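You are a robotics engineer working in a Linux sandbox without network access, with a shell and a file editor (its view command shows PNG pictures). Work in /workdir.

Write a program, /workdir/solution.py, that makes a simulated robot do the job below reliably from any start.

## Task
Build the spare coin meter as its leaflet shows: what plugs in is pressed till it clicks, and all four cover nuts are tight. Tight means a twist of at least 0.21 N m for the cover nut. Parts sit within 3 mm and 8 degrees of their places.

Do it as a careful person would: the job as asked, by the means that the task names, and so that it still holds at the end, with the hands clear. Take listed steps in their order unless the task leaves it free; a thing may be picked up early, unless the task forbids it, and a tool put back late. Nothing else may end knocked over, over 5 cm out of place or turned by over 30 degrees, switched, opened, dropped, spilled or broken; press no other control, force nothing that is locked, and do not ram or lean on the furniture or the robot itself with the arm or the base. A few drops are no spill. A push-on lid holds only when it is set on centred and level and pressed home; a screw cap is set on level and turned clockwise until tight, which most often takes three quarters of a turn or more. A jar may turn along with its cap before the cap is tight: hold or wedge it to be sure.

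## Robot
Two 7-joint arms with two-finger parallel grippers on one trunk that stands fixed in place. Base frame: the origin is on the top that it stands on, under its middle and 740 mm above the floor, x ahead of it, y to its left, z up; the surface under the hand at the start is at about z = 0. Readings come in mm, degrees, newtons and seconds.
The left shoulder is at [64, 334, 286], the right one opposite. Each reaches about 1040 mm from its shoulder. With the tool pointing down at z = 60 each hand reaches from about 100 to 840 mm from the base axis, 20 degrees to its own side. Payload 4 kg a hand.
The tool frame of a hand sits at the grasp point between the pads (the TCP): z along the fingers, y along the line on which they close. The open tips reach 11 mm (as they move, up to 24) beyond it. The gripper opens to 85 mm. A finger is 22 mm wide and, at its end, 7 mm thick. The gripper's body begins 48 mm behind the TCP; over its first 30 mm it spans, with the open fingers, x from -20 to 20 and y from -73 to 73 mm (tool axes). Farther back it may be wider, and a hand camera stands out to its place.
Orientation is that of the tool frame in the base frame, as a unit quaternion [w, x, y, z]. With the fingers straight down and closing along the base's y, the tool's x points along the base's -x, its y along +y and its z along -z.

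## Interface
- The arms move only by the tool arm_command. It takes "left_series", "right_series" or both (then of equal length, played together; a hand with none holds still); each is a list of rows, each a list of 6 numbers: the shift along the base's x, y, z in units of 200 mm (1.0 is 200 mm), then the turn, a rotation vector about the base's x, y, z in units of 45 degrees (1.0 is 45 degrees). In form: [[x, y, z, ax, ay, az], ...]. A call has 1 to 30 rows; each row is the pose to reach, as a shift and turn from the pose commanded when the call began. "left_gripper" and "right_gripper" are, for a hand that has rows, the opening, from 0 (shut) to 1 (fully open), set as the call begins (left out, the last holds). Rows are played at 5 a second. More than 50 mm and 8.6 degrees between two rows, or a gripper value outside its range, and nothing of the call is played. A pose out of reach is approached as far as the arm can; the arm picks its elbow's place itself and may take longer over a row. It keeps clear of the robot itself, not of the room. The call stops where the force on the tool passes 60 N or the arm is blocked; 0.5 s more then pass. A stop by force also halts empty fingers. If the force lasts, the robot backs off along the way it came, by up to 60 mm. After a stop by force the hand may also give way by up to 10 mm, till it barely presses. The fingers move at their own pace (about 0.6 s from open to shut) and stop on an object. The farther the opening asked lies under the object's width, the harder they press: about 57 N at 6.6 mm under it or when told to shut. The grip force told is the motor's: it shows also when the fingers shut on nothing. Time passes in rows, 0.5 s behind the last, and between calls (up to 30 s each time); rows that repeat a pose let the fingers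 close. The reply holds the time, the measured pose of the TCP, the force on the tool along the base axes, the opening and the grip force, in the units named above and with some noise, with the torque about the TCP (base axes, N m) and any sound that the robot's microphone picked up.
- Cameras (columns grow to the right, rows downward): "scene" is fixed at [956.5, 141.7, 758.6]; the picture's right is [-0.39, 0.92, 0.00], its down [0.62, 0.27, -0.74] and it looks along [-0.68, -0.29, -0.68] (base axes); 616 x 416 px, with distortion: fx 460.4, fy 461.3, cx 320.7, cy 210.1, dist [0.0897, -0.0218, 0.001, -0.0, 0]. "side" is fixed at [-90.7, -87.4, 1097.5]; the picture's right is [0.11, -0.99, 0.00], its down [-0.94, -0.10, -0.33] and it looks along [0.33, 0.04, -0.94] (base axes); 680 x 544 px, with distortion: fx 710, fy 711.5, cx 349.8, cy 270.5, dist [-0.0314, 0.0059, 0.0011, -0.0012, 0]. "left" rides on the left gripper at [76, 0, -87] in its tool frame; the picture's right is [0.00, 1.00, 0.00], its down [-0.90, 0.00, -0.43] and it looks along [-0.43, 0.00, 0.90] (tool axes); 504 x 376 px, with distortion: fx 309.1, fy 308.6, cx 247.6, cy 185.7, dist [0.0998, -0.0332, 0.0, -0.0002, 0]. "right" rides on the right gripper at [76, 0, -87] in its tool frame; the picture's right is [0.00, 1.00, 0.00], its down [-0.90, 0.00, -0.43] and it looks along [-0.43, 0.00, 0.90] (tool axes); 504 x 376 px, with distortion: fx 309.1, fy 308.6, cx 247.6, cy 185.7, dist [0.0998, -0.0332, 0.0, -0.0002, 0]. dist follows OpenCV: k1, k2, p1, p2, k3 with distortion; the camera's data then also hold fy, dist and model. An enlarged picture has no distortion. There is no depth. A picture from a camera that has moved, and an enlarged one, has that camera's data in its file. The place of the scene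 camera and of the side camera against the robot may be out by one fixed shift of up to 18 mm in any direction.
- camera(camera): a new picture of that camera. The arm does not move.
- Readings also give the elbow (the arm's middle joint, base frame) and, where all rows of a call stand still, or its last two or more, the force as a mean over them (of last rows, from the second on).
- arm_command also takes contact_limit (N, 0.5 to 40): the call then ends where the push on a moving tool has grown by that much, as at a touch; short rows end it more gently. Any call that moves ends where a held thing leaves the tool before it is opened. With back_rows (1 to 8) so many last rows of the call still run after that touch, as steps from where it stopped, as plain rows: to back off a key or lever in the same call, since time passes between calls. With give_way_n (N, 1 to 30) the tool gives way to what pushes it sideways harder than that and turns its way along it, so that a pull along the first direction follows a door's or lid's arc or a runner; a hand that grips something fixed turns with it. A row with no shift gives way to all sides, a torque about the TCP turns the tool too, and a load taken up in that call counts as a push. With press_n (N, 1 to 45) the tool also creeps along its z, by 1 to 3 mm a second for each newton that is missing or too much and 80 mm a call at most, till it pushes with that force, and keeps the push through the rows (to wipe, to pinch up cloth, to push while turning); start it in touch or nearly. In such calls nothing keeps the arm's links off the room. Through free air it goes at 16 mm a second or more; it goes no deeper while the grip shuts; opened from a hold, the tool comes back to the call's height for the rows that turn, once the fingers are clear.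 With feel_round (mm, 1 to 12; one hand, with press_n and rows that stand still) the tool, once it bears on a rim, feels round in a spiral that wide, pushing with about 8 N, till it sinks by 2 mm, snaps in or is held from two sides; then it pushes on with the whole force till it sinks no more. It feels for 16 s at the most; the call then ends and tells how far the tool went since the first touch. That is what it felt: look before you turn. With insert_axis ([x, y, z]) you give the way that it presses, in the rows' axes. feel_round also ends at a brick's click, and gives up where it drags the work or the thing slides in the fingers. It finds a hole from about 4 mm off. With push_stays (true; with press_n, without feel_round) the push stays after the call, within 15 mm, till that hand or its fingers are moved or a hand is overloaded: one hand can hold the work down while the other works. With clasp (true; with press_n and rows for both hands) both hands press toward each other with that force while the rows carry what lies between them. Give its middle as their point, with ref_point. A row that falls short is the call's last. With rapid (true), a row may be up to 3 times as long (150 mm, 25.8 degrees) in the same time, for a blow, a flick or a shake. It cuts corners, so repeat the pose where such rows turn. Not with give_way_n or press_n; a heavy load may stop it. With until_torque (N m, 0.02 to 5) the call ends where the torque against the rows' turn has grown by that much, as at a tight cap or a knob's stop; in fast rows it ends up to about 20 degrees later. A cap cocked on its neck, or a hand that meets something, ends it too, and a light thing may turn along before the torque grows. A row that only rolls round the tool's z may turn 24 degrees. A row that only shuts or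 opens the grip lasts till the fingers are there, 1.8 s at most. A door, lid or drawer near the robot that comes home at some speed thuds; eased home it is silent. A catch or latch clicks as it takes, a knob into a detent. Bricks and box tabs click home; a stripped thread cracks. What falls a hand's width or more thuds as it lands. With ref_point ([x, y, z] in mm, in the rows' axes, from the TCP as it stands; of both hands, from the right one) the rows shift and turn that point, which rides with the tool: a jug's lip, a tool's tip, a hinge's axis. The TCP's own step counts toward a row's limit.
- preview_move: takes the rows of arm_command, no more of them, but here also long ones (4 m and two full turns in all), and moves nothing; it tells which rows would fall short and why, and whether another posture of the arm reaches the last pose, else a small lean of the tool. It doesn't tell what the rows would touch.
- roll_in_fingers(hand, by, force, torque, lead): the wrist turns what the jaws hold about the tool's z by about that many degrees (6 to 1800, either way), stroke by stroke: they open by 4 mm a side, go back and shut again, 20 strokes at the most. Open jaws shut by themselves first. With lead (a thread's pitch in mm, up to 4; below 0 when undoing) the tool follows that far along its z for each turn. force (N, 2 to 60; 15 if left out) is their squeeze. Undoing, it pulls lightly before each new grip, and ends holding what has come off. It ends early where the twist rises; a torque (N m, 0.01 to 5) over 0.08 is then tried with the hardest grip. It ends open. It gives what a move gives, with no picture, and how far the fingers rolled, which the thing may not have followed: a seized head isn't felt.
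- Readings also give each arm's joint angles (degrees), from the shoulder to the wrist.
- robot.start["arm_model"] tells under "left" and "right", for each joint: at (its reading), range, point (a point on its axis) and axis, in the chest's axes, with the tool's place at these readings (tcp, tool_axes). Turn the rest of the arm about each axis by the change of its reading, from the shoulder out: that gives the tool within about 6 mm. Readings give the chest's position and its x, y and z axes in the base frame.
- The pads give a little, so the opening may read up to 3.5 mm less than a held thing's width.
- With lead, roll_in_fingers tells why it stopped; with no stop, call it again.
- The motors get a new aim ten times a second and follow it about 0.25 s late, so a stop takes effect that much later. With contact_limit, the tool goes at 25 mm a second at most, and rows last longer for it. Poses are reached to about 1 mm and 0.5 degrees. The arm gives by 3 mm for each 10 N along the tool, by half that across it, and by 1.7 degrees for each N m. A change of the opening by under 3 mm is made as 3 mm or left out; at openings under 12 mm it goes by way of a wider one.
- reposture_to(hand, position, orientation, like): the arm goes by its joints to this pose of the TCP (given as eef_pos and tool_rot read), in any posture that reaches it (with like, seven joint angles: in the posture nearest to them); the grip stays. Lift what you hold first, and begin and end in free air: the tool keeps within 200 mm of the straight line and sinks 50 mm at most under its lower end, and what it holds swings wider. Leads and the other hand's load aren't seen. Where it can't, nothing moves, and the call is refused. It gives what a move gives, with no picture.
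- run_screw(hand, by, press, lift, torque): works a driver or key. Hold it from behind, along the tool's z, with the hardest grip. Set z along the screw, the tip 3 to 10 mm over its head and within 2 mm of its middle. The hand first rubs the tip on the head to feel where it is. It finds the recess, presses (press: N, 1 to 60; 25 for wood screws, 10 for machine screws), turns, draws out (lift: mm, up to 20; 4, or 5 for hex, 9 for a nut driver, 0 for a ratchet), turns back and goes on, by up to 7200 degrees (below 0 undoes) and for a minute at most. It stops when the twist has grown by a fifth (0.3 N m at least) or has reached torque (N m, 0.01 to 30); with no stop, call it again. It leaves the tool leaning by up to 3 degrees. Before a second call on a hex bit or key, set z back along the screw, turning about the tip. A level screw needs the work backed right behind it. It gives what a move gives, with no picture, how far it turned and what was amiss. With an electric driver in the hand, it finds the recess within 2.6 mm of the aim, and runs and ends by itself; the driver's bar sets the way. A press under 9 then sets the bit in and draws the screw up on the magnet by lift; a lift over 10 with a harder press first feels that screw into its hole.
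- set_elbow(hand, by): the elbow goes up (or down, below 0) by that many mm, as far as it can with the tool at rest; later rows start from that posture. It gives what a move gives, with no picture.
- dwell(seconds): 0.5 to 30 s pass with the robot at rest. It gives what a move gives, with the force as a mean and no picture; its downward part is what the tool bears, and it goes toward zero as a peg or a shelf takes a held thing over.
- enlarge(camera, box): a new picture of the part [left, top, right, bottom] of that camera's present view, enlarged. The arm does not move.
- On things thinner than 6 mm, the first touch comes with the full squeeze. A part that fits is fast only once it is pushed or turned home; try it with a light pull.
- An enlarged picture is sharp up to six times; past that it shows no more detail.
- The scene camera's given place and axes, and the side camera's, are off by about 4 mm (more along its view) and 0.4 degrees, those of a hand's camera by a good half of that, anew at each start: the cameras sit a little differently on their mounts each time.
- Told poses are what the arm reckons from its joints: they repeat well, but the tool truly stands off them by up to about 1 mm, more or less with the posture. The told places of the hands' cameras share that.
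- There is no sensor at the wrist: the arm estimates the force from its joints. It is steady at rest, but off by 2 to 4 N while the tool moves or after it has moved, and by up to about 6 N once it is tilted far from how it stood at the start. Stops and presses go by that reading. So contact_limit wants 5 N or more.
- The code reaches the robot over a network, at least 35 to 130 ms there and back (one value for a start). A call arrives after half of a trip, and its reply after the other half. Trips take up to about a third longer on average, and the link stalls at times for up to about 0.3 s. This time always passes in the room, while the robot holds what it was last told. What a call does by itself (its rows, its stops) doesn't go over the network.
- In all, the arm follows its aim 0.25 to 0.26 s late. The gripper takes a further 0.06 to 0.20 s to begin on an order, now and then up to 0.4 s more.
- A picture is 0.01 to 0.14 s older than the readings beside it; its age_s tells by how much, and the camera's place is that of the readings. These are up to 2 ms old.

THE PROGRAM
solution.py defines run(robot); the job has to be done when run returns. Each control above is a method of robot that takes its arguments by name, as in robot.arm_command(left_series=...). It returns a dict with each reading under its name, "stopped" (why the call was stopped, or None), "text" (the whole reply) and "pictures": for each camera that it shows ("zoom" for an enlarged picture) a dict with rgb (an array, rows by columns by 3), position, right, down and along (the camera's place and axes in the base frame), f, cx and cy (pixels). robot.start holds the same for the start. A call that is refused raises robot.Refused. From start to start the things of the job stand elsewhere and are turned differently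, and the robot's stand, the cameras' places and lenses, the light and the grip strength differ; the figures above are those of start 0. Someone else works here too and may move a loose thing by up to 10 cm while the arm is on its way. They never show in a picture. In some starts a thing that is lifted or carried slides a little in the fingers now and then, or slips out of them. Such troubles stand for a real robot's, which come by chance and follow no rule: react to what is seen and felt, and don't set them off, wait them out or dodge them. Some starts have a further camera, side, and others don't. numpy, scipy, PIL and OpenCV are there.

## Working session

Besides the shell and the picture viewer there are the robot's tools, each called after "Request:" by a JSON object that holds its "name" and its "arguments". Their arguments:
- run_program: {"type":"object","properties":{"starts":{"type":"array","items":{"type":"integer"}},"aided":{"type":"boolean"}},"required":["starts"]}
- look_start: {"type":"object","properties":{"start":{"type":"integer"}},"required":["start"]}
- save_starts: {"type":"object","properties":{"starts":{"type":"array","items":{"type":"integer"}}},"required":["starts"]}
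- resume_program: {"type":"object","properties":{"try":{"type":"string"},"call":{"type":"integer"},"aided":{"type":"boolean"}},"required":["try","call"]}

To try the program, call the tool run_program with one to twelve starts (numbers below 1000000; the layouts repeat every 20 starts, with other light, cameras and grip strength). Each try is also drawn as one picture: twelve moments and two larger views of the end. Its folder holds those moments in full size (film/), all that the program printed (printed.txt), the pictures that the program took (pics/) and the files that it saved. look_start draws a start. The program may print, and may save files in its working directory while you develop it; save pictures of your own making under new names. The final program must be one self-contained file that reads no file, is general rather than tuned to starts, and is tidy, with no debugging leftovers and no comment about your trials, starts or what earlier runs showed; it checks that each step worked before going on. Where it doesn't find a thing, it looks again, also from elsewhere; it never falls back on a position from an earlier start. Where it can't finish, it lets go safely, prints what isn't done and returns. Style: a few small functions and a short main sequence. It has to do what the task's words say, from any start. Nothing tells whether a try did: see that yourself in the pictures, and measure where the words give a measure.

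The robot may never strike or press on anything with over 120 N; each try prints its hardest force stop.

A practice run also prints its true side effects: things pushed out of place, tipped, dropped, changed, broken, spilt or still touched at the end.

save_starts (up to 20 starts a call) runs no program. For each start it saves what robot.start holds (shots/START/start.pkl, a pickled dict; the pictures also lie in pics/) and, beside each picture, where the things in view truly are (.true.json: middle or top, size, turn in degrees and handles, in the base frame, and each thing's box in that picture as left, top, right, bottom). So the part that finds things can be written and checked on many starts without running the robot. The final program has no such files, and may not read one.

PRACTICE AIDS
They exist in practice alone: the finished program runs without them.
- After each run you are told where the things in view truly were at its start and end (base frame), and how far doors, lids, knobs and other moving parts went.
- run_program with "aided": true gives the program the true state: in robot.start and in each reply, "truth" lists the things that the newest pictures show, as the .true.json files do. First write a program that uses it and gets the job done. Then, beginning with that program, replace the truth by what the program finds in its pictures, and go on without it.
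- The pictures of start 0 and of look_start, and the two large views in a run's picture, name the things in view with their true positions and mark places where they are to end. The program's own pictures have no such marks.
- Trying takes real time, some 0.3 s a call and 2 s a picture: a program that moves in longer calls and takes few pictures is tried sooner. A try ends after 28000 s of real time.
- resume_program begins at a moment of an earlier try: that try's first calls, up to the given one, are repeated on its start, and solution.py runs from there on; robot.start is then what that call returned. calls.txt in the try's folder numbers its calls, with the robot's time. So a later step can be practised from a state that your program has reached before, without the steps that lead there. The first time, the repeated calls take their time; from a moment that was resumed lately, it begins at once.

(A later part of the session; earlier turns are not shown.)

```bash
cd /workdir && cat src/50_*.py
```

```text
# ---------------------------------------------------------------- the arms

DOWN = turn(X, 180)                                              # tool pointing down, its camera on the +x side
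CAMERA = shift(76, 0, -86) @ turn(Y, -25.52) @ turn(Z, 90)       # a hand camera in its tool's frame
UPPER_ARM, FOREARM, WRIST = 421, 314, 310                        # link lengths, the last from the wrist's centre to the TCP
OPEN = 85
FINGER_STRIPS = wire((0, 44.35, -24.9), (0, 44.35, 9.2), (0, 49.5, 9.2), (0, 49.5, -24.9), (0, 44.35, -24.9), step=1).moved(shift(11))


def tip_depth(width):
    """How far the finger tips reach beyond the TCP."""
    return np.sqrt(57.15 ** 2 - (width / 2 - 4.9) ** 2) - 32.3


@functools.cache
def fingers(width):
    tip = tip_depth(width)
    return union(block(22, 7, tip - 37.5, tip, y=side * (width / 2 + 3.5), step=50)
                 + block(15, 7, tip - 45, tip - 6.5, y=side * (width / 2 + 10.5), step=50) for side in (-1, 1))


@functools.cache
def palm(width):
    tip = tip_depth(width)
    knuckles = [block(32, 35, tip - 56, tip - 42, y=side * (width / 2 + 17.5)) + block(39, 50, tip - 72, tip - 56, y=side * (0.3 * width + 27))
                for side in (-1, 1)]
    return solid([*knuckles, block(26, 40, -123, -83, x=-42), block(40, 0.3 * width + 128, -100, tip - 72), rod(80, -160, -98), rod(94, -WRIST, -160)])


@functools.cache
def finger_skin(width):
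    return fingers(width).skin(5, faces=2)


@functools.cache
def palm_skin(width):
    points = (palm(width) + block(38, 26, -26, 1).moved(CAMERA) + block(36, 16, -128, -105, x=55)).skin(15)
    return points[(points[:, 2] > -130) | (np.arange(len(points)) % 5 == 0)]


def rows_to(start, poses):
    """The rows of arm_command that lead through these poses."""
    rows, last = [], np.zeros(3)
    for T in poses:
        v = rotation_vector(T @ inverse(start))
        last = min((v + k * 360 * unit(v) for k in (-1, 0, 1)), key=lambda w: length(w - last))
        rows.append([*((T[:3, 3] - start[:3, 3]) / 200).tolist(), *(last / 45).tolist()])
    return rows


def straight(A, B, step=45.0):
    """Poses along the straight way from A to B."""
    distance, degrees = mismatch(A, B)
    count = int(max(distance / step, degrees / 8)) + 1
    v = rotation_vector(B @ inverse(A))
    return [at(turn(v, k / count) @ A, A[:3, 3] + (B[:3, 3] - A[:3, 3]) * k / count) for k in range(1, count + 1)]


class Arm:
    def __init__(self, robot, name, room):
        self.robot, self.name, self.room, self.reply = robot, name, room, robot.start
        self.side = 1 if name == "left" else -1
        self.shoulder = np.array([60.0, 330 * self.side, 286])
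        self.lens = robot.start["pictures"][name]
        self.mount, self.offsets = np.eye(4), []        # how the camera truly sits, and how its told places differ from the tool's
        self.held = self.grip = None                    # the thing in the fingers, and the tool's pose in its frame
        self.out_of_reach, self.heard = [], ""

    def read(self, key):
        return self.reply[f"{self.name}_{key}"]

    @property
    def tool(self):
        T = shift(*self.read("eef_pos"))
        T[:3, :3] = Rotation.from_quat(np.roll(self.read("tool_rot"), -1)).as_matrix()
        return T

    def wrist(self, T):
        return T[..., :3, 3] - WRIST * T[..., :3, 2] - self.shoulder

    def bends(self, T):
        """For tool poses, with the elbow straight up: the forearm's direction, and the wrist's bend and two rolls."""
        wrist, ahead = self.wrist(T), T[..., :3, 2]
        across, stretch = unit(np.cross(Z, wrist)), length(wrist)[..., None]
        cosine = np.clip((stretch ** 2 + FOREARM ** 2 - UPPER_ARM ** 2) / (2 * FOREARM * stretch), -1, 1)
        forearm = unit(wrist) * cosine + np.cross(across, unit(wrist)) * np.sqrt(1 - cosine ** 2)
        hinge = unit(np.cross(forearm, ahead))
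        return forearm, angle(forearm, ahead), angle_about(forearm, across, hinge), angle_about(ahead, -hinge, T[..., :3, 1])

    def strain(self, T):
        """How hard it is for the arm to take these tool poses: about 0 to 5, infinite where it cannot."""
        wrist = self.wrist(T)
        forearm, bend, first_roll, last_roll = self.bends(T)
        stretch, radius, bearing, twist = length(wrist), length(wrist[..., :2]), heading(wrist) * self.side, wrap(first_roll + last_roll)
        outward = unit(wrist[..., :2])
        nearest = np.clip(outward @ -self.shoulder[:2], 0, np.maximum(radius, length((wrist - FOREARM * forearm)[..., :2])))
        to_trunk = length(self.shoulder[:2] + nearest[..., None] * outward)
        spare = np.array([(stretch - 255) / 40, (722 - stretch) / 40, (radius - 150) / 60, (168 - np.abs(bearing)) / 60, (110 - bend) / 15,
                          (165 - np.abs(twist)) / 50, (to_trunk - 100) / 60])
        strain = (np.clip(1 - spare, 0, 1) ** 2).sum(0) * 2 + (twist / 150) ** 2 + (bearing < -100) + (stretch / 700) ** 2
        strain += np.abs(twist - wrap(2 * first_roll) / 2) > 150
        for failed in self.out_of_reach:
            strain += 10 * (length(wrist - self.wrist(failed)) < 70) * (angle(T[..., :3, 0], failed[:3, 0]) < 40)
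        return np.where(spare.min(0) > 0, strain, np.inf)

    def posture(self, T, wound):
        """A tool pose as the wrist's bearing and radius, the TCP's height, two leans, and the twist that is nearest to wound."""
        wrist = self.wrist(T)
        local = turn(Z, -heading(wrist)) @ T
        lean = swing(-Z, local[:3, 2])
        twist = heading((inverse(lean @ DOWN) @ local)[:3, 0])
        return np.array([heading(wrist), length(wrist[:2]), T[2, 3], *rotation_vector(lean)[:2], wound + wrap(twist - wound)])

    def pose(self, bearing, radius, height, lean_x=0, lean_y=0, twist=0):
        T = turn(Z, bearing) @ turn([lean_x, lean_y, 0]) @ DOWN @ turn(Z, twist)
        x, y, _ = self.shoulder + radius * turn(Z, bearing)[:3, 0] + WRIST * T[:3, 2]
        return shift(x, y, height) @ T

    def swing_to(self, T):
        """Poses that swing the arm round its shoulder to T: tucked in past the trunk, and never through the wrist's end stop."""
        joints = self.read("joint angles")
        stops = [self.posture(self.tool, (joints[4] + joints[6]) * self.side), self.posture(T, wrap(sum(self.bends(T)[2:])))]
        if (stops[0][0] * self.side < -100) != (stops[1][0] * self.side < -100):
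            stops[1:1] = [np.array([stop[0], 200, 330, 0, 0, stop[5]]) for stop in stops]
        poses = [self.tool]
        for a, b in zip(stops, stops[1:]):
            rough = [self.pose(*posture) for posture in np.linspace(a, b, 9)]
            steps = np.max(list(map(mismatch, rough, rough[1:])), 0) / (43, 7.6)
            poses += [self.pose(*posture) for posture in np.linspace(a, b, int(8 * steps.max()) + 2)[1:]]
        return poses

    def way_to(self, T):
        """Poses that lead up and well over everything, to T or to a place right above it."""
        load = [carry(inverse(self.grip), self.held.shape.skin(12))] if self.held else []
        body = np.vstack([finger_skin(40), palm_skin(OPEN), *load])
        way = self.swing_to(T)
        lifts = maximum_filter1d([max(0, 15 - self.room.gap(carry(P, body))) for P in way], 3)
        way = [self.tool, *(shift(z=lift) @ P for lift, P in zip(lifts, way))]
        return [P for A, B in zip(way, way[1:]) if max(mismatch(A, B)) > 0.1 for P in straight(A, B)] + way[-1:]

    def can_follow(self, poses):
        rows = rows_to(self.tool, poses[::-1 - len(poses) // 30][::-1])
        return "fall short" not in self.robot.preview_move(**{f"{self.name}_series": rows})["text"]

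    def take(self, reply):
        """Notes the readings and the sounds of a reply, and where the held part is by now."""
        self.reply = reply
        self.heard += "".join(line for line in reply["text"].splitlines() if line.startswith("heard"))
        if self.held:
            part = self.held
            part.pose = self.tool @ inverse(self.grip)
            if "left the tool" in str(reply["stopped"]) or self.read("width") < 2:
                part.found, self.held = False, None
                raise Trouble(f"the {part.kind} slipped out of the fingers")

    def play(self, poses, width=None, **options):
        """Moves through the poses. Gives the reason if the move was stopped."""
        if width is not None:
            options[f"{self.name}_gripper"] = float(min(width, OPEN)) / OPEN
        for first in range(0, len(poses), 30):
            self.take(self.robot.arm_command(**{f"{self.name}_series": rows_to(self.tool, poses[first:first + 30])}, **options))
            if self.reply["stopped"]:
                return self.reply["stopped"]

    def move(self, poses, width=None, **options):
        """A move that has to run to its end."""
        stopped = self.play(poses, width, **options)
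        if stopped:
            raise Trouble(stopped)

    def glide(self, *poses):
        """A slow move from pose to pose. At a touch it goes back to where it began."""
        start = self.tool
        if self.play([P for A, B in zip((start, *poses), poses) for P in straight(A, B, 5)], contact_limit=15):
            self.play(straight(self.tool, start, 10))
            raise Trouble(f"the {self.name} hand met something")

    def settle(self, T, tries=4):
        for _ in range(tries):
            self.move(straight(self.tool, T))
            distance, degrees = mismatch(self.tool, T)
            if distance < 0.4 and degrees < 0.2:
                break

    def rise(self, height):
        self.move(straight(self.tool, shift(z=height) @ self.tool, 18))

    def press(self, force, rows=12, feel=0):
        """Pushes straight down with that force, and gives way to the sides or feels round for a hole."""
        self.play([self.tool] * rows, press_n=force, insert_axis=[0, 0, -1], **(dict(feel_round=feel) if feel else dict(give_way_n=3)))

    def ease(self):
        """Takes most of the push off."""
        if self.read("contact_force")[2] > 11:
            self.press(5, 5)

    def let_go(self, opening):
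        """Opens the fingers and draws them back."""
        self.held = None
        self.play([self.tool] * 3, opening)
        self.play(straight(self.tool, self.tool @ shift(z=-40), 8))

    def unwind(self):
        """Rises and brings the arm back into its plain posture."""
        self.play(straight(self.tool, shift(z=max(0, 380 - self.tool[2, 3])) @ self.tool))
        bearing = np.clip(heading(self.wrist(self.tool)), -60, 60)
        T = self.pose(bearing, 330, 380)
        self.take(self.robot.reposture_to(hand=self.name, position=T[:3, 3].tolist(), like=[-self.side * bearing, 20, 0, 80, 0, 80, 0],
                                          orientation=np.roll(Rotation.from_matrix(T[:3, :3]).as_quat(), 1).tolist()))

    def travel(self, T, width=None, onward=()):
        """Goes to T over everything else, and slowly down to it, if the poses onward from there are in reach too."""
        way = self.way_to(T)
        if not self.can_follow([*way, T, *onward]):
            self.unwind()
            way = self.way_to(T)
            if not self.can_follow([*way, T, *onward]):
                self.out_of_reach += [T, *onward]
                raise OutOfReach(f"the {self.name} arm cannot get there")
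        self.move(way, width)
        if way[-1][2, 3] > T[2, 3] + 1:
            self.glide(T)
        self.settle(T, 1)

    def park(self):
        T = self.pose(65 * self.side, 300, 340)
        if mismatch(self.tool, T)[0] > 20:
            self.travel(T)

    def viewpoint(self, target, bearing, slant, distance, twist, leeway):
        """The most upright tool pose that has the camera there, seen from the target, and the target in its picture."""
        sight = -(turn(Z, bearing) @ turn(Y, slant))[:3, 2]
        camera = turn(Z, heading(target - self.shoulder) + twist) @ DOWN @ CAMERA
        seen = sight @ camera[:3, :3]
        seen = np.append(np.clip(seen[:2] / seen[2], (-leeway, -0.7 * leeway), (leeway, -0.05)), 1)
        return at(swing(camera[:3, :3] @ seen, sight) @ camera, target - distance * sight) @ inverse(CAMERA)

    def viewpoints(self, target, size, others, start):
        """Up to three easy tool poses that show so many mm round the target from well apart."""
        distance = 190 + 0.45 * size
        choices = np.array(list(itertools.product(range(start, start + 360, 30), (18, 30, 42), (0, 50), (-80, 0, 80))))
        poses = np.array([self.viewpoint(target, bearing, slant, distance + farther, twist, 0.6 - size / 2 / distance)
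                          for bearing, slant, farther, twist in choices])
        eyes = (poses @ CAMERA)[:, :3, 3]
        patch = target + lattice((10, 10, 0), 10) + 5 * Z
        cost = self.strain(poses) + angle(poses[:, :3, 2], -Z) / 30 + np.abs(choices[:, 1] - 30) / 20 + choices[:, 2] / 50
        for k in np.flatnonzero(cost < np.inf):
            free = self.room.gap(carry(poses[k], np.vstack([finger_skin(OPEN), palm_skin(OPEN)]))) > 10
            cost[k] += 5 * others.hides(patch, eyes[k]).mean() if free else np.inf
        last = self.tool
        for _ in range(3):
            k = np.argmin(cost + angle(poses[:, :3, 0], last[:3, 0]) / 150)
            if cost[k] < np.inf:
                last = poses[k]
                apart = angle(eyes - target, eyes[k] - target)
                cost += np.where(apart < 12, np.inf, np.maximum(45 - apart, 0) / 6)
                yield last

    def picture(self, target=None, size=None):
        """A view from where the hand is: all of it, or enlarged to show so many mm round the target."""
        full = np.array(self.lens["rgb"].shape[1::-1])
        low, high = full * 0, full
        if target is not None:
            p = carry(inverse(self.tool @ CAMERA @ self.mount), target)
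            bend = 1 + self.lens["dist"][0] * (p[:2] @ p[:2]) / p[2] ** 2
            half = np.clip(size / 2 * self.lens["f"] / p[2] / full[1], 1 / 12, 1 / 2) * full
            middle = np.clip(p[:2] / p[2] * self.lens["f"] * bend + (self.lens["cx"], self.lens["cy"]), half, full - half)
            low, high = middle - half, middle + half
        picture = self.robot.enlarge(camera=self.name, box=[round(v) for v in (*low, *high)])["pictures"]["zoom"]
        told = np.vstack([np.transpose([picture[key] for key in ("right", "down", "along", "position")]), (0, 0, 0, 1)]) @ inverse(CAMERA)
        self.offsets.append((self.tool - told)[:3, 3])
        tool, width = shift(*np.median(self.offsets, 0)) @ told, round(self.read("width"))
        return View(picture, tool @ CAMERA @ self.mount, (fingers(width) + palm(width)).moved(tool), tool)

    def calibrate(self):
        """Finds how the camera sits on its mount, from where it sees the open fingers."""
        views = []
        for bearing in (5, 25, 45, 65):
            self.travel(self.pose(bearing * self.side, 300, 340), OPEN)
            views += [self.picture(carry(self.tool, np.array([0, y, -5])), 55).from_tool() for y in (-46, 46)]
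            for view in views:
                view.blind = Shape()
            T = capture(FINGER_STRIPS, np.eye(4), views, Shape(), (9, 7, 11), 0.6)
            found = fit(FINGER_STRIPS, T, views, Shape(), (0.8, 0.5, 0.3), (1e6, 1e6, 1e6, 0, 0, 0))
            if found.share > 0.7:
                break
        self.mount = inverse(found.pose @ CAMERA) @ CAMERA
```

```bash
cd /workdir && cat src/60_*.py src/70_*.py
```

```text
# ---------------------------------------------------------------- what is where

LEVEL = (1e5, 1e5, 0, 0, 0, 300)                # the stiffness of a fit for what stands flat on the table
BENCH = {"left mat": (0, 260), "right mat": (0, -270), "leaflet": (168, 0)}                  # roughly, against each other
LARGE = {"case": (0, 49), "cover": (21, 3), "board": (17, 5), "token box": (9, 40)}          # usual height of the foot, and of the face over it
SWEEP = ((65, 250, -3), (25, 280, 3), (5, 420, 22), (-25, 430, 22), (-50, 400, 15), (-35, 250, -3), (-85, 250, -3))


class Thing:
    """A thing on the table. While it is not found, its pose is the last one known, if any."""

    def __init__(self, kind, pose=None):
        self.kind, self.shape, self.pose = kind, SHAPES[kind], pose
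        self.found, self.seen_by = pose is not None, None

    def note(self, pose, arm=None):
        self.pose, self.found, self.seen_by = pose, True, arm

    @property
    def body(self):
        return self.shape.moved(self.pose)

    @property
    def middle(self):
        return carry(self.pose, self.shape.middle)


def footprints(things, margin):
    """Where these things are, seen from above."""
    return Relief(solid(thing.body for thing in things), margin).under(PLAN) > 0


class World:
    def __init__(self, robot):
        self.arms = [Arm(robot, name, Relief(Shape(), 0, 265)) for name in ("right", "left")]
        self.meter, self.bench, self.parts = Thing("case"), [], [Thing(step.kind) for step in STEPS]
        self.hopes = collections.defaultdict(lambda: np.ones(PLAN.shape[:2]))       # lower where a look was in vain
        self.random = np.random.default_rng(0)

    @property
    def things(self):
        return [self.meter, *self.parts]

    def others(self, *but):
        return ROBOT + solid(thing.body for thing in (*self.bench, *self.things) if thing.found and thing not in but)

    def within(self, points, ahead, aside):
        """Which points are at most so far behind the leaflet's foot and beside its middle."""
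        x, y, _ = np.moveaxis(carry(inverse(self.bench[-1].pose), points), -1, 0)
        return (x < ahead) & (np.abs(y) < aside)

    def arm_near(self, point):
        return self.arms[int(point[1] > self.meter.pose[1, 3])]

    def make_way(self, arm):
        for other in self.arms:
            if other is not arm:
                other.park()

    def sweep(self, arm):
        """Views of all the table round this arm."""
        self.make_way(arm)
        if not arm.offsets:
            arm.calibrate()
        for bearing, radius, lean in SWEEP:
            camera = shift(*arm.shoulder[:2]) @ turn(Z, bearing * arm.side) @ shift(radius, 0, 430) @ turn(Y, -lean)
            arm.travel(camera @ DOWN @ shift(-76, 0, 86), OPEN)
            yield arm.picture()

    def close_up(self, arm, target, size, others):
        self.make_way(arm)
        views = []
        for T in arm.viewpoints(target, size, others, self.random.integers(30)):
            with contextlib.suppress(OutOfReach):
                arm.travel(T, OPEN)
                views.append(arm.picture(target, size))
        return views

    def find_large(self, thing, views):
        """Looks for a large thing as it usually lies, and for one that got lost also at a slant round its last place."""
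        foot, face = LARGE[thing.kind]
        shape, others, found = thing.shape, self.others(), []
        turns = [turn(Z, yaw) for yaw in range(0, 360 if thing.kind in ONE_WAY else 180, 3)]
        starts = search(shape, turns, np.array([330, 40, foot]), (240, 500, 0), [from_above(views, foot + face)[0]], 3, 3)
        if thing.pose is not None and foot > 0:
            for place in np.append(thing.middle[:2], 30) + lattice((70, 70, 0), 70):
                starts += search(shape, tumbles(thing.kind), place, (36, 36, 32), best_views(views, shape, at(thing.pose, place), 3), 4, 1)
        for T in starts:
            best = best_views(views, shape, T, 4)
            T = capture(shape, T, best, others, (7, 7, 7 * (foot > 0)), 1.7)
            found.append(fit(shape, T, best, others, (4, 3, 2, 1.2), np.multiply(LEVEL, foot == 0)))
        thing.note(max(found, key=lambda f: f.share * f.count / (f.count + 100)).pose)

    def find_bench(self, views):
        mats = union(SHAPES[kind].moved(shift(*place)) for kind, place in BENCH.items() if "mat" in kind)
        bench, = search(mats, [turn(Z, yaw) for yaw in range(-10, 11)], np.array([330, 40, 0]), (150, 250, 0), [from_above(views, 9)[0]], 4, 1)
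        others = self.others()
        for kind, place in BENCH.items():
            shape, T = SHAPES[kind], bench @ shift(*place)
            best = best_views(views, shape, T, 5)
            self.bench.append(Thing(kind, fit(shape, capture(shape, T, best, others, (20, 20, 0), 2), best, others, (4, 3, 2), LEVEL).pose))
        for arm in self.arms:
            arm.room = Relief(ROBOT + self.bench[-1].body, 15, CEILING)

    def identify(self, parts, place, least_share):
        """Looks closely at a place. Tells whether one of these parts lies there."""
        arm, others = self.arm_near(place), self.others()
        views = self.close_up(arm, place, 100, others)
        if len(views) > 1:
            fits = {kind: locate(kind, place, views, others) for kind in {part.kind for part in parts}}
            part = max(parts, key=lambda part: fits[part.kind].share)
            if fits[part.kind].share > least_share:
                part.note(fits[part.kind].pose, arm)
        return any(part.found for part in parts)

    def find_small(self, views):
        """Looks closely at the places whose colour is most like that of the small parts that are missing."""
        relief = Relief(self.others(), 0)
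        plan, shown = from_above(views, 10, ROBOT + self.bench[-1].body, relief)
        ground, table = relief.under(PLAN), shown & self.within(PLAN, 140, 560) & (PLAN[..., 0] > -50)
        usual = 1 - 0.65 * footprints((thing for thing in self.things if thing.kind in LARGE), 3)
        for kinds, size, looks in clues(plan.rgb, shown, ground):
            hope, misses = self.hopes[kinds], 0
            while misses < 5 and (wanted := [part for part in self.parts if part.kind in kinds and not part.found]):
                spots = looks * table * ~footprints((part for part in self.parts if part.found and part.kind not in LARGE), 6)
                likely = np.max([usual if part.pose is None else 0.2 + np.exp(-(length((PLAN - part.middle)[..., :2]) / 140) ** 2)
                                 for part in wanted], 0)
                peak = np.unravel_index(np.argmax((blur(spots, size) - blur(spots, 3 * size)) * likely * hope), hope.shape)
                if not self.identify(wanted, PLAN[peak] + Z * max(16, ground[peak] + 4), 0.37 + 0.05 * hope[peak]):
                    hope[length(PLAN - PLAN[peak]) < 18] *= 0.3
                    misses += 1

    def survey(self):
        """Looks over the whole table for all that is not found."""
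        views = [view for arm in self.arms for view in self.sweep(arm)]
        self.bench = []
        for thing in self.things:
            if thing.kind in LARGE and not thing.found:
                self.find_large(thing, views)
        self.find_bench(views)
        self.find_small(views)

    def examine(self, thing, arm):
        """Measures from close by, with this arm's camera, how a thing lies."""
        others = self.others(thing)
        views = self.close_up(arm, thing.middle, max(100, thing.shape.span + 10), others)
        if len(views) < 2:
            raise OutOfReach(f"the {arm.name} arm cannot look at the {thing.kind}")
        if thing.kind in LARGE:
            found = fit(thing.shape, capture(thing.shape, thing.pose, views, others, (12, 12, 6), 1.5), views, others, (3, 2, 1.2, 0.8))
        else:
            found = locate(thing.kind, thing.middle, views, others, [thing.pose])
        if found.share < 0.37:
            thing.found = False
            raise Trouble(f"the {thing.kind} is not where it was")
        thing.note(found.pose, arm)


# ---------------------------------------------------------------- how to take hold of a part, and where to bring it

REGRIP = 6                                      # the cost of setting a part down on its way
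STEEPEST = 62                                   # how far the tool may lean


@functools.cache
def grips(kind, awkward):
    """The ways to hold a part: poses of the tool in its frame, their widths, how poor each is, and how far off its middle."""
    shape, found = SHAPES[kind], []
    depths, offsets = ((6, 3, 0, -3, -6), (0, -5, 5, -10, 10)) if awkward else ((6, 3, 0, -3), (0,))
    for axis, pitch, twist, depth, offset in itertools.product(HOLDS[kind][2], range(0, 360, 10), (0, 180), depths, offsets):
        middle, size = (shape.middle, (8, 8, 2 * shape.middle[2])) if axis == "z" else HOLDS[kind][:2]
        R = {"x": turn(Z, 90), "y": np.eye(4), "z": turn(X, 90)}[axis] @ DOWN @ turn(Y, pitch) @ turn(Z, twist)
        width = round(size["xyz".index(axis)])
        G = at(R, middle) @ shift(offset, 0, depth - tip_depth(width))
        x, _, z = carry(inverse(G), middle + lattice((1 - np.abs(R[:3, 1]).round()) * size / 2, 2)).T
        on_pad = (np.abs(x) < 10) & (z < tip_depth(width) - 2)
        hand = carry(G, np.vstack([finger_skin(width + 4), palm_skin(width)]))
        if on_pad.sum() > min(15, 0.3 * len(on_pad)) and shape.distance(hand).min() > 1:
            found.append((G, width, (6 - depth + abs(offset)) / 6 + 2 * (axis == "z") + width / 60, offset))
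    return tuple(map(np.array, zip(*found)))


def alike(kind, T):
    """The poses in which a part lies just as it does at T."""
    if kind in ROUND:
        return np.array([T @ turn(Z, heading(T[2, :3]) + a) for a in range(0, 360, 15)])
    return np.array([T] if kind in ONE_WAY else [T, T @ turn(Z, 180)])


def free_spots(world, part, relief):
    """Flat places on the table with much room round them, rather near the part."""
    points = PLAN[::10, ::10].reshape(-1, 3)
    points = points[world.within(points, -40, 440) & (points[:, 0] > 100)]
    reach = part.shape.span / 2 + 2
    heights = relief.under(points[:, None] + lattice((reach, reach, 0), 4))
    room = cv2.distanceTransform(np.uint8(relief.heights < 12), cv2.DIST_L2, 5)[tuple(relief.cells(points).T[::-1])]
    worth = np.minimum(room, 100) - length(points - part.middle) / 10 - length(points - world.meter.middle) / 20
    worth[(np.ptp(heights, axis=1) > 0.5) | (heights.max(1) > 12)] = -np.inf
    while worth.max() > -np.inf:
        k = worth.argmax()
        yield points[k] + Z * heights[k].max()
        worth[length(points - points[k]) < 70] = -np.inf


def rests(part):
    """The orientations in which a part can be set down."""
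    found = [np.eye(4)]
    if part.pose[2, 2] < 0.8 and part.kind not in LARGE:
        found += [turn(X, 90)] + [turn(Y, -90)] * (part.kind in ("timer", "relay")) + [turn(X, 180)] * int(part.pose[2, 2] < -0.8)
    return [turn(Z, yaw) @ R for R in found for yaw in range(0, 360, 30)]


class Plan:
    """The cheapest way for a part to its seat: directly, or by way of the table, where it is taken anew.

    An awkward plan may also hold the part off its middle, and leaves the fingers less room."""

    def __init__(self, world, part, step, awkward):
        others = world.others(part)
        self.arms, self.reliefs = world.arms, {margin: Relief(others, margin) for margin in (1, 2, 7)}
        self.seats = shift(*step.seat) @ alike(part.kind, np.eye(4))
        spots = itertools.islice(free_spots(world, part, self.reliefs[2]), 4 if awkward else 10)
        self.places = np.array([part.pose, *(part.shape.standing(R, spot) for spot in spots for R in rests(part))])
        choices, widths, poor, offsets = grips(part.kind, awkward)
        onward = direct = self.costs(world.meter.pose @ self.seats, choices, widths, 8, True)[0].min(1) + np.where(offsets, np.inf, 0)
        staged = self.costs(self.places, choices, widths, STEEPEST, awkward)[0]
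        for _ in range(3):
            self.values = REGRIP + (staged + onward[:, None] + poor).min((0, 2))
            self.values[0] += 100
            onward = np.minimum(direct, (staged + self.values[:, None]).min(1))
        poses = alike(part.kind, part.pose)
        cost, openings = self.costs(poses, choices, widths, STEEPEST, awkward)
        cost += onward[:, None] + poor + np.array([arm is not part.seen_by for arm in self.arms])[:, None, None]
        a, p, g = np.unravel_index(cost.argmin(), cost.shape)
        self.cost, self.arm, self.pose, self.grip = cost[a, p, g], self.arms[a], poses[p], choices[g]
        self.width, self.opening, self.direct = widths[g], openings[p, g], direct[a, g] < np.inf

    def leeway(self, tools, width, tight):
        """For tool poses, how much wider the fingers have room to open: up to 24 mm, and 0 where the hand does not fit."""
        near, gap = (self.reliefs[1], -1) if tight else (self.reliefs[2], 0.5)
        checks = [(near, finger_skin(width), gap, 0), (self.reliefs[7], palm_skin(width + 12), gap + 3, int(tight)),
                  (near, finger_skin(width + 3) - 25 * Z, gap, 3 * tight), *((near, finger_skin(width + e), gap, e) for e in (6, 12, 18, 24))]
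        found = np.zeros(len(tools))
        for free in np.array_split(np.arange(len(tools)), 1 + len(tools) // 2000):
            for relief, skin, least, leeway in checks:
                free = free[relief.gap(skin @ tools[free, :3, :3].transpose(0, 2, 1) + tools[free, None, :3, 3]) > least]
                found[free] = leeway
        return found

    def costs(self, poses, choices, widths, steepest, tight):
        """For each arm, pose of the part and grip, the cost of holding it so; and how far to open the fingers there."""
        cost, openings = np.full((2, len(poses), len(choices)), np.inf), np.zeros((len(poses), len(choices)))
        leans = angle(poses[:, None, 2, :3], -choices[:, :3, 2])
        for width in set(widths):
            p, g = np.nonzero((leans < steepest) & (widths == width))
            tools = poses[p] @ choices[g]
            leeway = self.leeway(tools, width, tight)
            ease = np.where(leeway > 0, 24 / (leeway + 1) + (leans[p, g] / 45) ** 2 + 4 * np.abs(tools[:, 2, 1]), np.inf)
            cost[:, p, g] = [ease + arm.strain(tools) for arm in self.arms]
            openings[p, g] = width + np.maximum(3 + leeway / 2, 4)
        return cost, openings

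    def best(self, poses, values, steepest):
        """The best of these poses for the part as it is held now: its cost, its number, and how far to open the fingers there."""
        cost, openings = self.costs(poses, self.arm.grip[None], np.array([self.width]), steepest, True)
        cost = cost[self.arms.index(self.arm), :, 0] + values
        return cost.min(), cost.argmin(), openings[cost.argmin(), 0]
```

```bash
cd /workdir && cat src/80_*.py; cat dev/e_log.py dev/e_opt.py dev/p5.py dev/par.sh
```

```text
# ---------------------------------------------------------------- the work

ATTEMPTS = 17                                   # how often a part is picked up, or looked for, before giving up
HOVER = 12                                      # how high a part is held over where it would first touch


def confirm(world, arm, part):
    """Makes sure from just over a part that it lies as it should. Gives the small move that it shows."""
    views, others, points = [arm.picture(part.middle, part.shape.span + 40)], world.others(part), part.shape.edges[:, 0]
    T = capture(part.shape, part.pose, views, others, (6, 6, 0), 1)
    found = fit(part.shape, T, views, others, (2, 1.2, 0.8), (30, 30, 5, 0, 0, 100))
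    if found.count < 25:
        return np.eye(4)
    if found.share < 0.33 or length(carry(found.pose, points) - carry(part.pose, points)).max() > 4.5:
        raise Trouble(f"the {part.kind} does not lie as it should")
    return found.pose @ inverse(part.pose)


def check_hold(arm):
    """Measures whether the part has slid or swung in the fingers."""
    shape = arm.held.shape.moved(inverse(arm.grip))
    views = [arm.picture(carry(arm.tool, shape.middle), shape.span + 20).from_tool()]
    starts = np.eye(4), capture(shape, np.eye(4), views, Shape(), (0, 0, 12), 0.8)
    still, slid = (fit(shape, T, views, Shape(), (1.5, 1, 0.7), (1e3, 20, 1e3, 50, 100, 10)) for T in starts)
    arm.grip = arm.grip @ inverse((slid if slid.share > still.share + 0.05 else still).pose)


def pick(world, part, plan):
    arm, T = plan.arm, plan.pose @ plan.grip
    world.make_way(arm)
    arm.travel(T @ shift(z=-45), plan.opening, [T])
    T = confirm(world, arm, part) @ T
    arm.glide(T @ shift(z=-30), T)
    arm.move([arm.tool], 0)
    if abs(arm.read("width") - plan.width) > 4.5:
        arm.let_go(plan.opening)
        raise Trouble(f"the fingers did not close on the {part.kind}")
    arm.held, arm.grip = part, plan.grip @ shift(*(inverse(T) @ arm.tool)[:3, 3] * (1, 0, 1))
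    arm.rise(70)


def set_down(plan):
    """Stands the held part on the table, where it can best be taken anew."""
    arm, values = plan.arm, np.minimum(plan.values, 200)
    for _ in range(4):
        cost, k, opening = plan.best(plan.places, values, STEEPEST + 4)
        if arm.held and cost < np.inf:
            with contextlib.suppress(Trouble):
                arm.travel(shift(z=HOVER) @ plan.places[k] @ arm.grip, onward=[plan.places[k] @ arm.grip])
                break
            values[length(plan.places[:, :3, 3] - plan.places[k, :3, 3]) < 30] = np.inf
    if arm.held:
        for _ in range(12):
            arm.press(8, 6)
            if arm.read("contact_force")[2] > 5:
                break
        arm.let_go(opening)


def sight(world, arm, step, views):
    """Takes one more view of the seat, and corrects where the meter stands by the edges round the seat."""
    meter, radius = world.meter, SHAPES[step.kind].span / 2 + 30
    views.append(arm.picture(carry(meter.pose, np.array(step.seat)), 2 * radius))
    if arm.held:
        views[-1].blind += solid([arm.held.body])
    shape, others = meter.shape.detail(step.seat, radius), world.others(meter, arm.held)
    T = capture(shape, meter.pose, views, others, (6, 6, 0), 1)
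    found = fit(shape, T, views, others, (2, 1.2, 0.8), (1e4, 1e4, 1e3, 0, 0, 5))
    if found.count > 40 and found.share < 0.3:
        meter.seen_by = None
        raise Trouble(f"the seat of the {step.kind} is not where it was")
    if found.count > 40:
        meter.pose = found.pose


def sight_seat(world, arm, step, seat, grip):
    """Measures a seat from beside and from just over it, with the tool turned as it will be there."""
    views = []
    for back, height in ((60, 90), (0, step.entry + HOVER)):
        T = world.meter.pose @ seat @ grip
        arm.travel(shift(z=height) @ T @ shift(x=-back), onward=[T])
        sight(world, arm, step, views)


def press(arm, step, goal, feel):
    """Lines the held part up over its seat and presses it down. Gives how many mm it stays too high."""
    check_hold(arm)
    arm.settle(shift(z=step.entry + 4) @ goal @ arm.grip)
    arm.press(step.push, feel=feel)
    arm.ease()
    if "snap" not in arm.heard:
        check_hold(arm)
    return (arm.tool @ inverse(arm.grip) - goal)[2, 3]


def push_home(arm, part):
    """Presses on a part that stands in its socket with the shut fingers, harder and harder. Tells whether it clicked."""
    top = np.append(part.middle[:2], part.body.corners()[..., 2].max())
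    arm.move([arm.tool], 0)
    arm.settle(at(swing(arm.tool[:3, 2], -Z) @ arm.tool, top + Z * (tip_depth(0) + 5)))
    arm.press(45)
    for _ in range(8):
        if "snap" not in arm.heard and arm.read("contact_force")[2] < 54:
            arm.play([shift(z=-2) @ arm.tool])
    arm.ease()
    arm.rise(15)
    return "snap" in arm.heard


def tighten(arm, proud):
    """Runs a nut down its stud from so high over its seat. Tells whether it is tight there; one that jams higher up is undone."""
    arm.held = None
    for _ in range(6):
        arm.take(arm.robot.roll_in_fingers(hand=arm.name, by=1800, torque=NUT_TORQUE, lead=NUT_PITCH))
        proud -= NUT_PITCH * arm.reply.get("fingers rolled", 0) / 360
        if "rose to the torque" in arm.reply["text"]:
            for _ in range(2 * (proud > 4)):
                arm.take(arm.robot.roll_in_fingers(hand=arm.name, by=-900, lead=-NUT_PITCH))
            return proud <= 4
    return False


def insert(world, arm, step, seat, opening):
    """Brings the held part home in its seat and lets go of it. Tells whether it is home."""
    if step.kind == "cover":
        arm.travel(shift(z=step.entry + HOVER) @ world.meter.pose @ seat @ arm.grip)
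    else:
        sight_seat(world, arm, step, seat, arm.grip)
    part, goal, arm.heard = arm.held, world.meter.pose @ seat, ""
    for feel in (0, 3):
        proud = press(arm, step, goal, feel)
        if "snap" in arm.heard or abs(proud) < step.caught:
            break
        arm.rise(max(step.entry + HOVER - proud, HOVER))
    else:
        return False
    tight = step.kind == "nut" and tighten(arm, proud)
    arm.let_go(opening)
    if step.kind == "nut":
        return tight
    if step.clicks:
        return "snap" in arm.heard or push_home(arm, part)
    part.pose = at(goal, np.append(part.pose[:2, 3], goal[2, 3]))
    confirm(world, arm, part)
    return True


def prepare(world, step):
    """Chooses the step's part and a plan for it, and has the arm that is to move it measure the part and the meter."""
    parts = [part for part in world.parts if part.kind == step.kind]
    if not all(thing.found for thing in (world.meter, *parts)):
        world.survey()
    if not all(part.found for part in parts):
        raise Trouble(f"the {step.kind} was not found")
    part = min(parts, key=lambda part: length(part.middle - world.meter.middle))
    arm = part.seen_by or world.arm_near(part.middle)
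    for _ in range(3):
        if part.seen_by is not arm:
            world.examine(part, arm)
        plan = Plan(world, part, step, False)
        if plan.cost > 100:
            plan = Plan(world, part, step, True)
        arm = plan.arm
        if part.seen_by is arm or plan.cost == np.inf:
            break
    part.seen_by = None
    if plan.cost == np.inf:
        raise Trouble(f"there is no way to take hold of the {step.kind}")
    if world.meter.seen_by is not arm:
        world.examine(world.meter, arm)
    return part, plan


def handle(world, step):
    """Takes the step's part to its seat, or to a place on the way there. Tells whether it is home."""
    part, plan = prepare(world, step)
    arm = plan.arm
    if step.kind == "cover":
        sight_seat(world, arm, step, plan.seats[0], plan.grip)
    try:
        pick(world, part, plan)
        cost, k, opening = plan.best(world.meter.pose @ plan.seats, 0, 12)
        if plan.direct and cost < np.inf and insert(world, arm, step, plan.seats[k], opening):
            world.parts.remove(part)
            world.meter.shape += part.shape.moved(plan.seats[k])
            return True
    finally:
        if arm.held:
            set_down(plan)


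def carry_out(robot, world, step):
    """Tells whether the step could be done. Where it keeps failing, everything is looked for anew."""
    for attempt in range(1, ATTEMPTS + 1):
        try:
            if handle(world, step):
                return True
        except (Trouble, robot.Refused) as trouble:
            print(f"{step.kind}: {trouble}")
        for thing in world.things:
            thing.found &= attempt % 6 > 0


def run(robot):
    world = World(robot)
    while world.parts and carry_out(robot, world, STEPS[-len(world.parts)]):
        pass
    for arm in world.arms:
        with contextlib.suppress(Trouble, robot.Refused):
            arm.park()
    if world.parts:
        print("Not done:", ", ".join(part.kind for part in world.parts))


# ================= development hooks
import pickle, time, traceback, os
np.set_printoptions(precision=1, suppress=True, linewidth=200)
NAMES = {'spare meter case': 'case', 'circuit board': 'board', 'meter cover': 'cover', 'timer module': 'timer', 'relay': 'relay', 'meter fuse': 'fuse', 'display module': 'display', 'coin sensor': 'sensor', 'coin chute': 'chute', 'token box': 'token box', 'cover nut': 'nut', 'coin mouthpiece': 'mouthpiece', 'start button cap': 'cap'}
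class D: t = 0; n = 0; calls = 0; fits = []; truth = {}; world = None; t0 = time.time(); first = None; k = 0
def say(*a): print(f'[{D.t:6.0f} c{D.calls} r{time.time() - D.t0:.0f}]', *a, flush=True)
class Spy:
    def __init__(self, robot): self._r = robot; self.start = robot.start; self.Refused = robot.Refused; self.note(robot.start)
    def complete(self):
        r = self._r
        if 'right_eef_pos' not in self.start: self.start = r.dwell(seconds=0.5)
        self.start = dict(self.start, pictures={h: (self.start.get('pictures') or {}).get(h) or r.camera(camera=h)['pictures'][h] for h in ('left', 'right')})
        return self
    def note(self, r):
        D.t = r.get('time_s', D.t)
        seen = {}
        for x in r.get('truth') or []:
            if x['name'] in NAMES: seen.setdefault(NAMES[x['name']], []).append(x)
        D.truth.update(seen)
    def __getattr__(self, name):
        f = getattr(self._r, name)
        def g(**k):
            D.calls += 1
            try: r = f(**k)
            except self.Refused as e:
                say('   REFUSED', name, e); raise
            self.note(r)
            if name in ('arm_command', 'roll_in_fingers', 'reposture_to'):
                h = k.get('hand') or ('left' if 'left_series' in k else 'right')
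                extra = [l[:260] for l in r['text'].split('\n') if not l.startswith(('left_', 'right_', 'chest', 'time_s', 'truth')) and l.strip()]
                extra = [l for l in extra if 'joints allow' not in l]
                opts = {a: b for a, b in k.items() if a in ('press_n', 'feel_round', 'by')}
                if extra or opts or name != 'arm_command' or k.get(h + '_gripper') == 0:
                    say('   ', name[:4], h[0], opts or '', np.array(r[h + '_eef_pos']), 'F', r[h + '_contact_force'], 'w', r[h + '_width'], r[h + '_grasp_force'], extra)
            return r
        return g
def terr(kind, T):
    c = carry(T, SHAPES[kind].middle)
    if kind not in D.truth: return ''
    x = min(D.truth[kind], key=lambda x: length(c - x['centre']))
    return f"err {c - x['centre']} tilt {angle(T[:3, 2], Z):.0f}/{x['tilt']} yaw {heading(T[:3, 0]):.1f}/{x['yaw']}"
def plain(o):
    if isinstance(o, Shape): return dict(frames=o.frames, sizes=o.sizes, edges=o.edges.astype('f4'), kinds=o.kinds.astype('f4'))
    if isinstance(o, View): return dict(jpg=cv2.imencode('.jpg', o.rgb, [1, 96])[1], f=o.f, cx=o.centre[0], cy=o.centre[1], pose=o.pose, tool=o.tool, blind=plain(o.blind))
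def dump(tag, pose=None, **more):
    if not D.fits: return ''
    shape, T, views, others, found = D.fits[-1] if pose is None else min(D.fits, key=lambda f: np.abs(f[4].pose - pose).sum() - 1e-3 * f[4].share)
    D.k += 1
    with open('fits.pkl', 'ab') as f:
        pickle.dump(dict(k=D.k, tag=tag, t=D.t, shape=plain(shape), T=T, views=[plain(v) for v in views], others=plain(others), pose=found.pose, share=found.share, count=found.count, **more), f)
    D.fits = []
    return f'#{D.k} share {found.share:.2f} n {found.count} v{len(views)}'
_fit = fit
def fit(shape, T, views, others, *a):
    found = _fit(shape, T, views, others, *a); D.fits.append((shape, T, list(views), others, found)); return found
def change(A, B): return f'{(B - A)[:3, 3]} {rotation_vector(B @ inverse(A))}'
def hook(owner, name):
    def deco(w):
        f = getattr(owner, name) if owner else globals()[name]
        def g(*a, **k): return w(f, *a, **k)
        setattr(owner, name, g) if owner else globals().__setitem__(name, g)
    return deco
@hook(Arm, 'calibrate')
def _(f, arm):
    f(arm); say('calibrate', arm.name, arm.mount[:3, 3], dump('calib'))
@hook(World, 'find_large')
def _(f, w, thing, views):
    D.fits = []; f(w, thing, views); say('large', thing.kind, thing.middle, terr(thing.kind, thing.pose), dump('large ' + thing.kind, thing.pose))
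@hook(World, 'identify')
def _(f, w, kinds, foot):
    D.fits = []; n = len(w.loose); f(w, kinds, foot)
    if len(w.loose) > n: t = w.loose[-1]; say('identify', t.kind, t.middle, f'tilt {angle(t.pose[:3, 2], Z):.0f}', terr(t.kind, t.pose), dump('identify ' + t.kind, t.pose, foot=foot))
    else: say('identify NOTHING', kinds, foot, dump('nothing', max(D.fits, key=lambda f: f[4].share)[4].pose, foot=foot) if D.fits else 'no views')
@hook(World, 'examine')
def _(f, w, thing, arm):
    D.fits = []; T = thing.pose
    try: f(w, thing, arm)
    finally: say('examine', thing.kind, arm.name, change(T, thing.pose), terr(thing.kind, thing.pose), dump('examine ' + thing.kind, thing.pose, before=T))
@hook(None, 'confirm')
def _(f, w, arm, part):
    D.fits = []
    try: return f(w, arm, part)
    finally: say('confirm', part.kind, change(part.pose, D.fits[-1][4].pose) if D.fits else '', dump('confirm ' + part.kind, before=part.pose))
@hook(None, 'check_hold')
def _(f, arm):
    D.fits = []; G = arm.grip
    try: return f(arm)
    finally: say('hold', change(inverse(G), inverse(arm.grip)), terr(arm.held.kind, arm.tool @ inverse(arm.grip)), dump('hold ' + arm.held.kind, inverse(arm.grip), before=inverse(G)))
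@hook(None, 'sight')
def _(f, w, arm, step, views):
    D.fits = []; T = w.meter.pose
    try: return f(w, arm, step, views)
    finally: say('sight', change(T @ shift(*step.seat), w.meter.pose @ shift(*step.seat)), dump('sight ' + step.kind, before=T))
@hook(None, 'pick')
def _(f, w, part, plan):
    T = plan.pose @ plan.grip
    say('PICK', part.kind, plan.arm.name, T[:3, 3], f'lean {angle(T[:3, 2], -Z):.0f} cost {plan.cost:.1f} width {plan.width} opening {plan.opening:.0f} strain {plan.arm.strain(T):.1f}')
    return f(w, part, plan)
@hook(None, 'press')
def _(f, w, arm, step, seat, *o):
    r = f(w, arm, step, seat, *o); say('PRESS', step.kind, f'proud {r:.1f}', change(w.meter.pose @ seat, arm.tool @ inverse(arm.grip)), arm.heard); return r
@hook(Arm, 'settle')
def _(f, arm, T, tries=4):
    f(arm, T, tries)
    if tries > 1 or mismatch(arm.tool, T)[0] > 3: say('    settled', change(T, arm.tool), arm.read('joint angles'))
@hook(Arm, 'let_go')
def _(f, arm, opening):
    p = arm.held; T = arm.tool; f(arm, opening); say('LET GO', f'opening {opening:.0f} lean {angle(T[:3, 2], -Z):.0f}', (p.kind, p.middle) if p else '')
def freeze(w):
    th = lambda t: (t.kind, t.pose, t.seen_by and t.seen_by.name, plain(t.shape) if t.kind == 'case' else None)
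    return dict(calls=D.calls, known=w.known, steps=len(w.steps), meter=th(w.meter), bench=list(map(th, w.bench)), loose=list(map(th, w.loose)), arms=[(a.mount, a.offsets, a.out_of_reach) for a in w.arms])
def thaw(w, s):
    def th(kind, pose, by, shape):
        t = Thing(kind, pose, {a.name: a for a in w.arms}.get(by))
        if shape: t.shape = Shape(**shape)
        return t
    w.known, w.steps, w.meter, w.bench, w.loose = s['known'], STEPS[len(STEPS) - s['steps']:], th(*s['meter']), [th(*x) for x in s['bench']], [th(*x) for x in s['loose']]
    for a, x in zip(w.arms, s['arms']):
        a.mount, a.offsets, a.out_of_reach = x; a.room = Relief(ROBOT + w.bench[-1].body, 15, CEILING)
    D.calls = s['calls']
@hook(None, 'handle')
def _(f, w, step):
    with open('states.pkl', 'ab') as fo: pickle.dump(freeze(w), fo)
    say('=====', step.kind, len(STEPS) - len(w.steps))
    if len(STEPS) - len(w.steps) >= globals().get('STOP', 99) or D.t > globals().get('LIMIT', 5000): raise KeyboardInterrupt
    return f(w, step)
@hook(World, '__init__')
def _(f, w, robot):
    f(w, robot); D.world = w
    if 'STATE' in globals(): thaw(w, STATE)
_run = run
def run(robot):
    try: _run(Spy(robot).complete())
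    except KeyboardInterrupt: say('stopped early')
    say('END')

# offline planner
exec(open('/workdir/dev/dv.py').read())
W={**pickle.load(open('/workdir/dev/worldB0.pkl','rb')),**pickle.load(open('/workdir/dev/worldB1.pkl','rb'))}
class R: start={'pictures':{'left':None,'right':None}}
def world(s):
    bench,meter,loose,t=W[s]; w=World(R()); arms={a.name:a for a in w.arms}
    w.bench=[Thing(*b) for b in bench]; w.meter.note(meter)
    for k,T,n in loose: next(p for p in w.parts if p.kind==k and not p.found).note(T,arms.get(n))
    for x in t:
        k=NAMES[x['name']]; want=[p for p in w.parts if p.kind==k and not p.found]
        if want and min(length(th.middle-x['centre']) for th in w.parts if th.found)>10:
            R_=swing(Z,np.array([-.98,-.21,0])) if k=='fuse' else turn(Z,x['yaw'])
            want[0].note(shift(*x['centre'])@R_@shift(*-SHAPES[k].middle))
    for th in w.parts:
        if th.kind=='token box' and th.pose[2,3]<6 and th.pose[2,2]>.99: th.pose[2,3]=8
    return w
def simulate(w,part,step,tt):
    line=''
    for k in range(5):
        t0=time.time(); p=Plan(w,part,step,False)
        if p.cost>100: p=Plan(w,part,step,True); line+=' AWK'
        tt.append(time.time()-t0)
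        if p.cost==np.inf: return line+' !!NOGRIP'
        a=p.arm; a.grip=p.grip; T=p.pose@p.grip
        line+=f' {a.name[0].upper()}{angle(T[:3,2],-Z):.0f}'+(f'[{p.opening-p.width:.0f}]' if p.opening-p.width<12 else '')+(f'(s{a.strain(T):.0f})' if a.strain(T)>2.5 else '')
        c,k,o=p.best(w.meter.pose@p.seats,0,12)
        if p.direct and c<np.inf: return line+(f'>[{o-p.width:.0f}]' if o-p.width<12 else '')+(f'>(c{c:.0f})' if c>5 else '')
        c,k,o=p.best(p.places,np.minimum(p.values,200),66); part.note(p.places[k],a)
        line+=f'>{angle((part.pose@p.grip)[:3,2],-Z):.0f}'+('(back)' if k==0 else '')
    return line+' !!LOOP'
if __name__=='__main__':
  for s in STARTS[int(sys.argv[1])::2][:int(sys.argv[2])]:
    w=world(s); line=f'{s%20}:'; tt=[]
    for step in STEPS:
        part=min((th for th in w.parts if th.kind==step.kind),key=lambda th:length(th.middle-w.meter.middle))
        line+=' '+step.kind[:3]+simulate(w,part,step,tt)
        w.parts.remove(part); w.meter.shape+=part.shape.moved(shift(*step.seat))
    print(line,np.round([np.mean(tt),max(tt)],1),flush=True)
#!/bin/bash
export OMP_NUM_THREADS=1 OPENBLAS_NUM_THREADS=1
f=$1; shift
python3 $f 0 "$@" > /tmp/a.txt 2>&1 & python3 $f 1 "$@" > /tmp/b.txt 2>&1; wait; cat /tmp/a.txt /tmp/b.txt
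```

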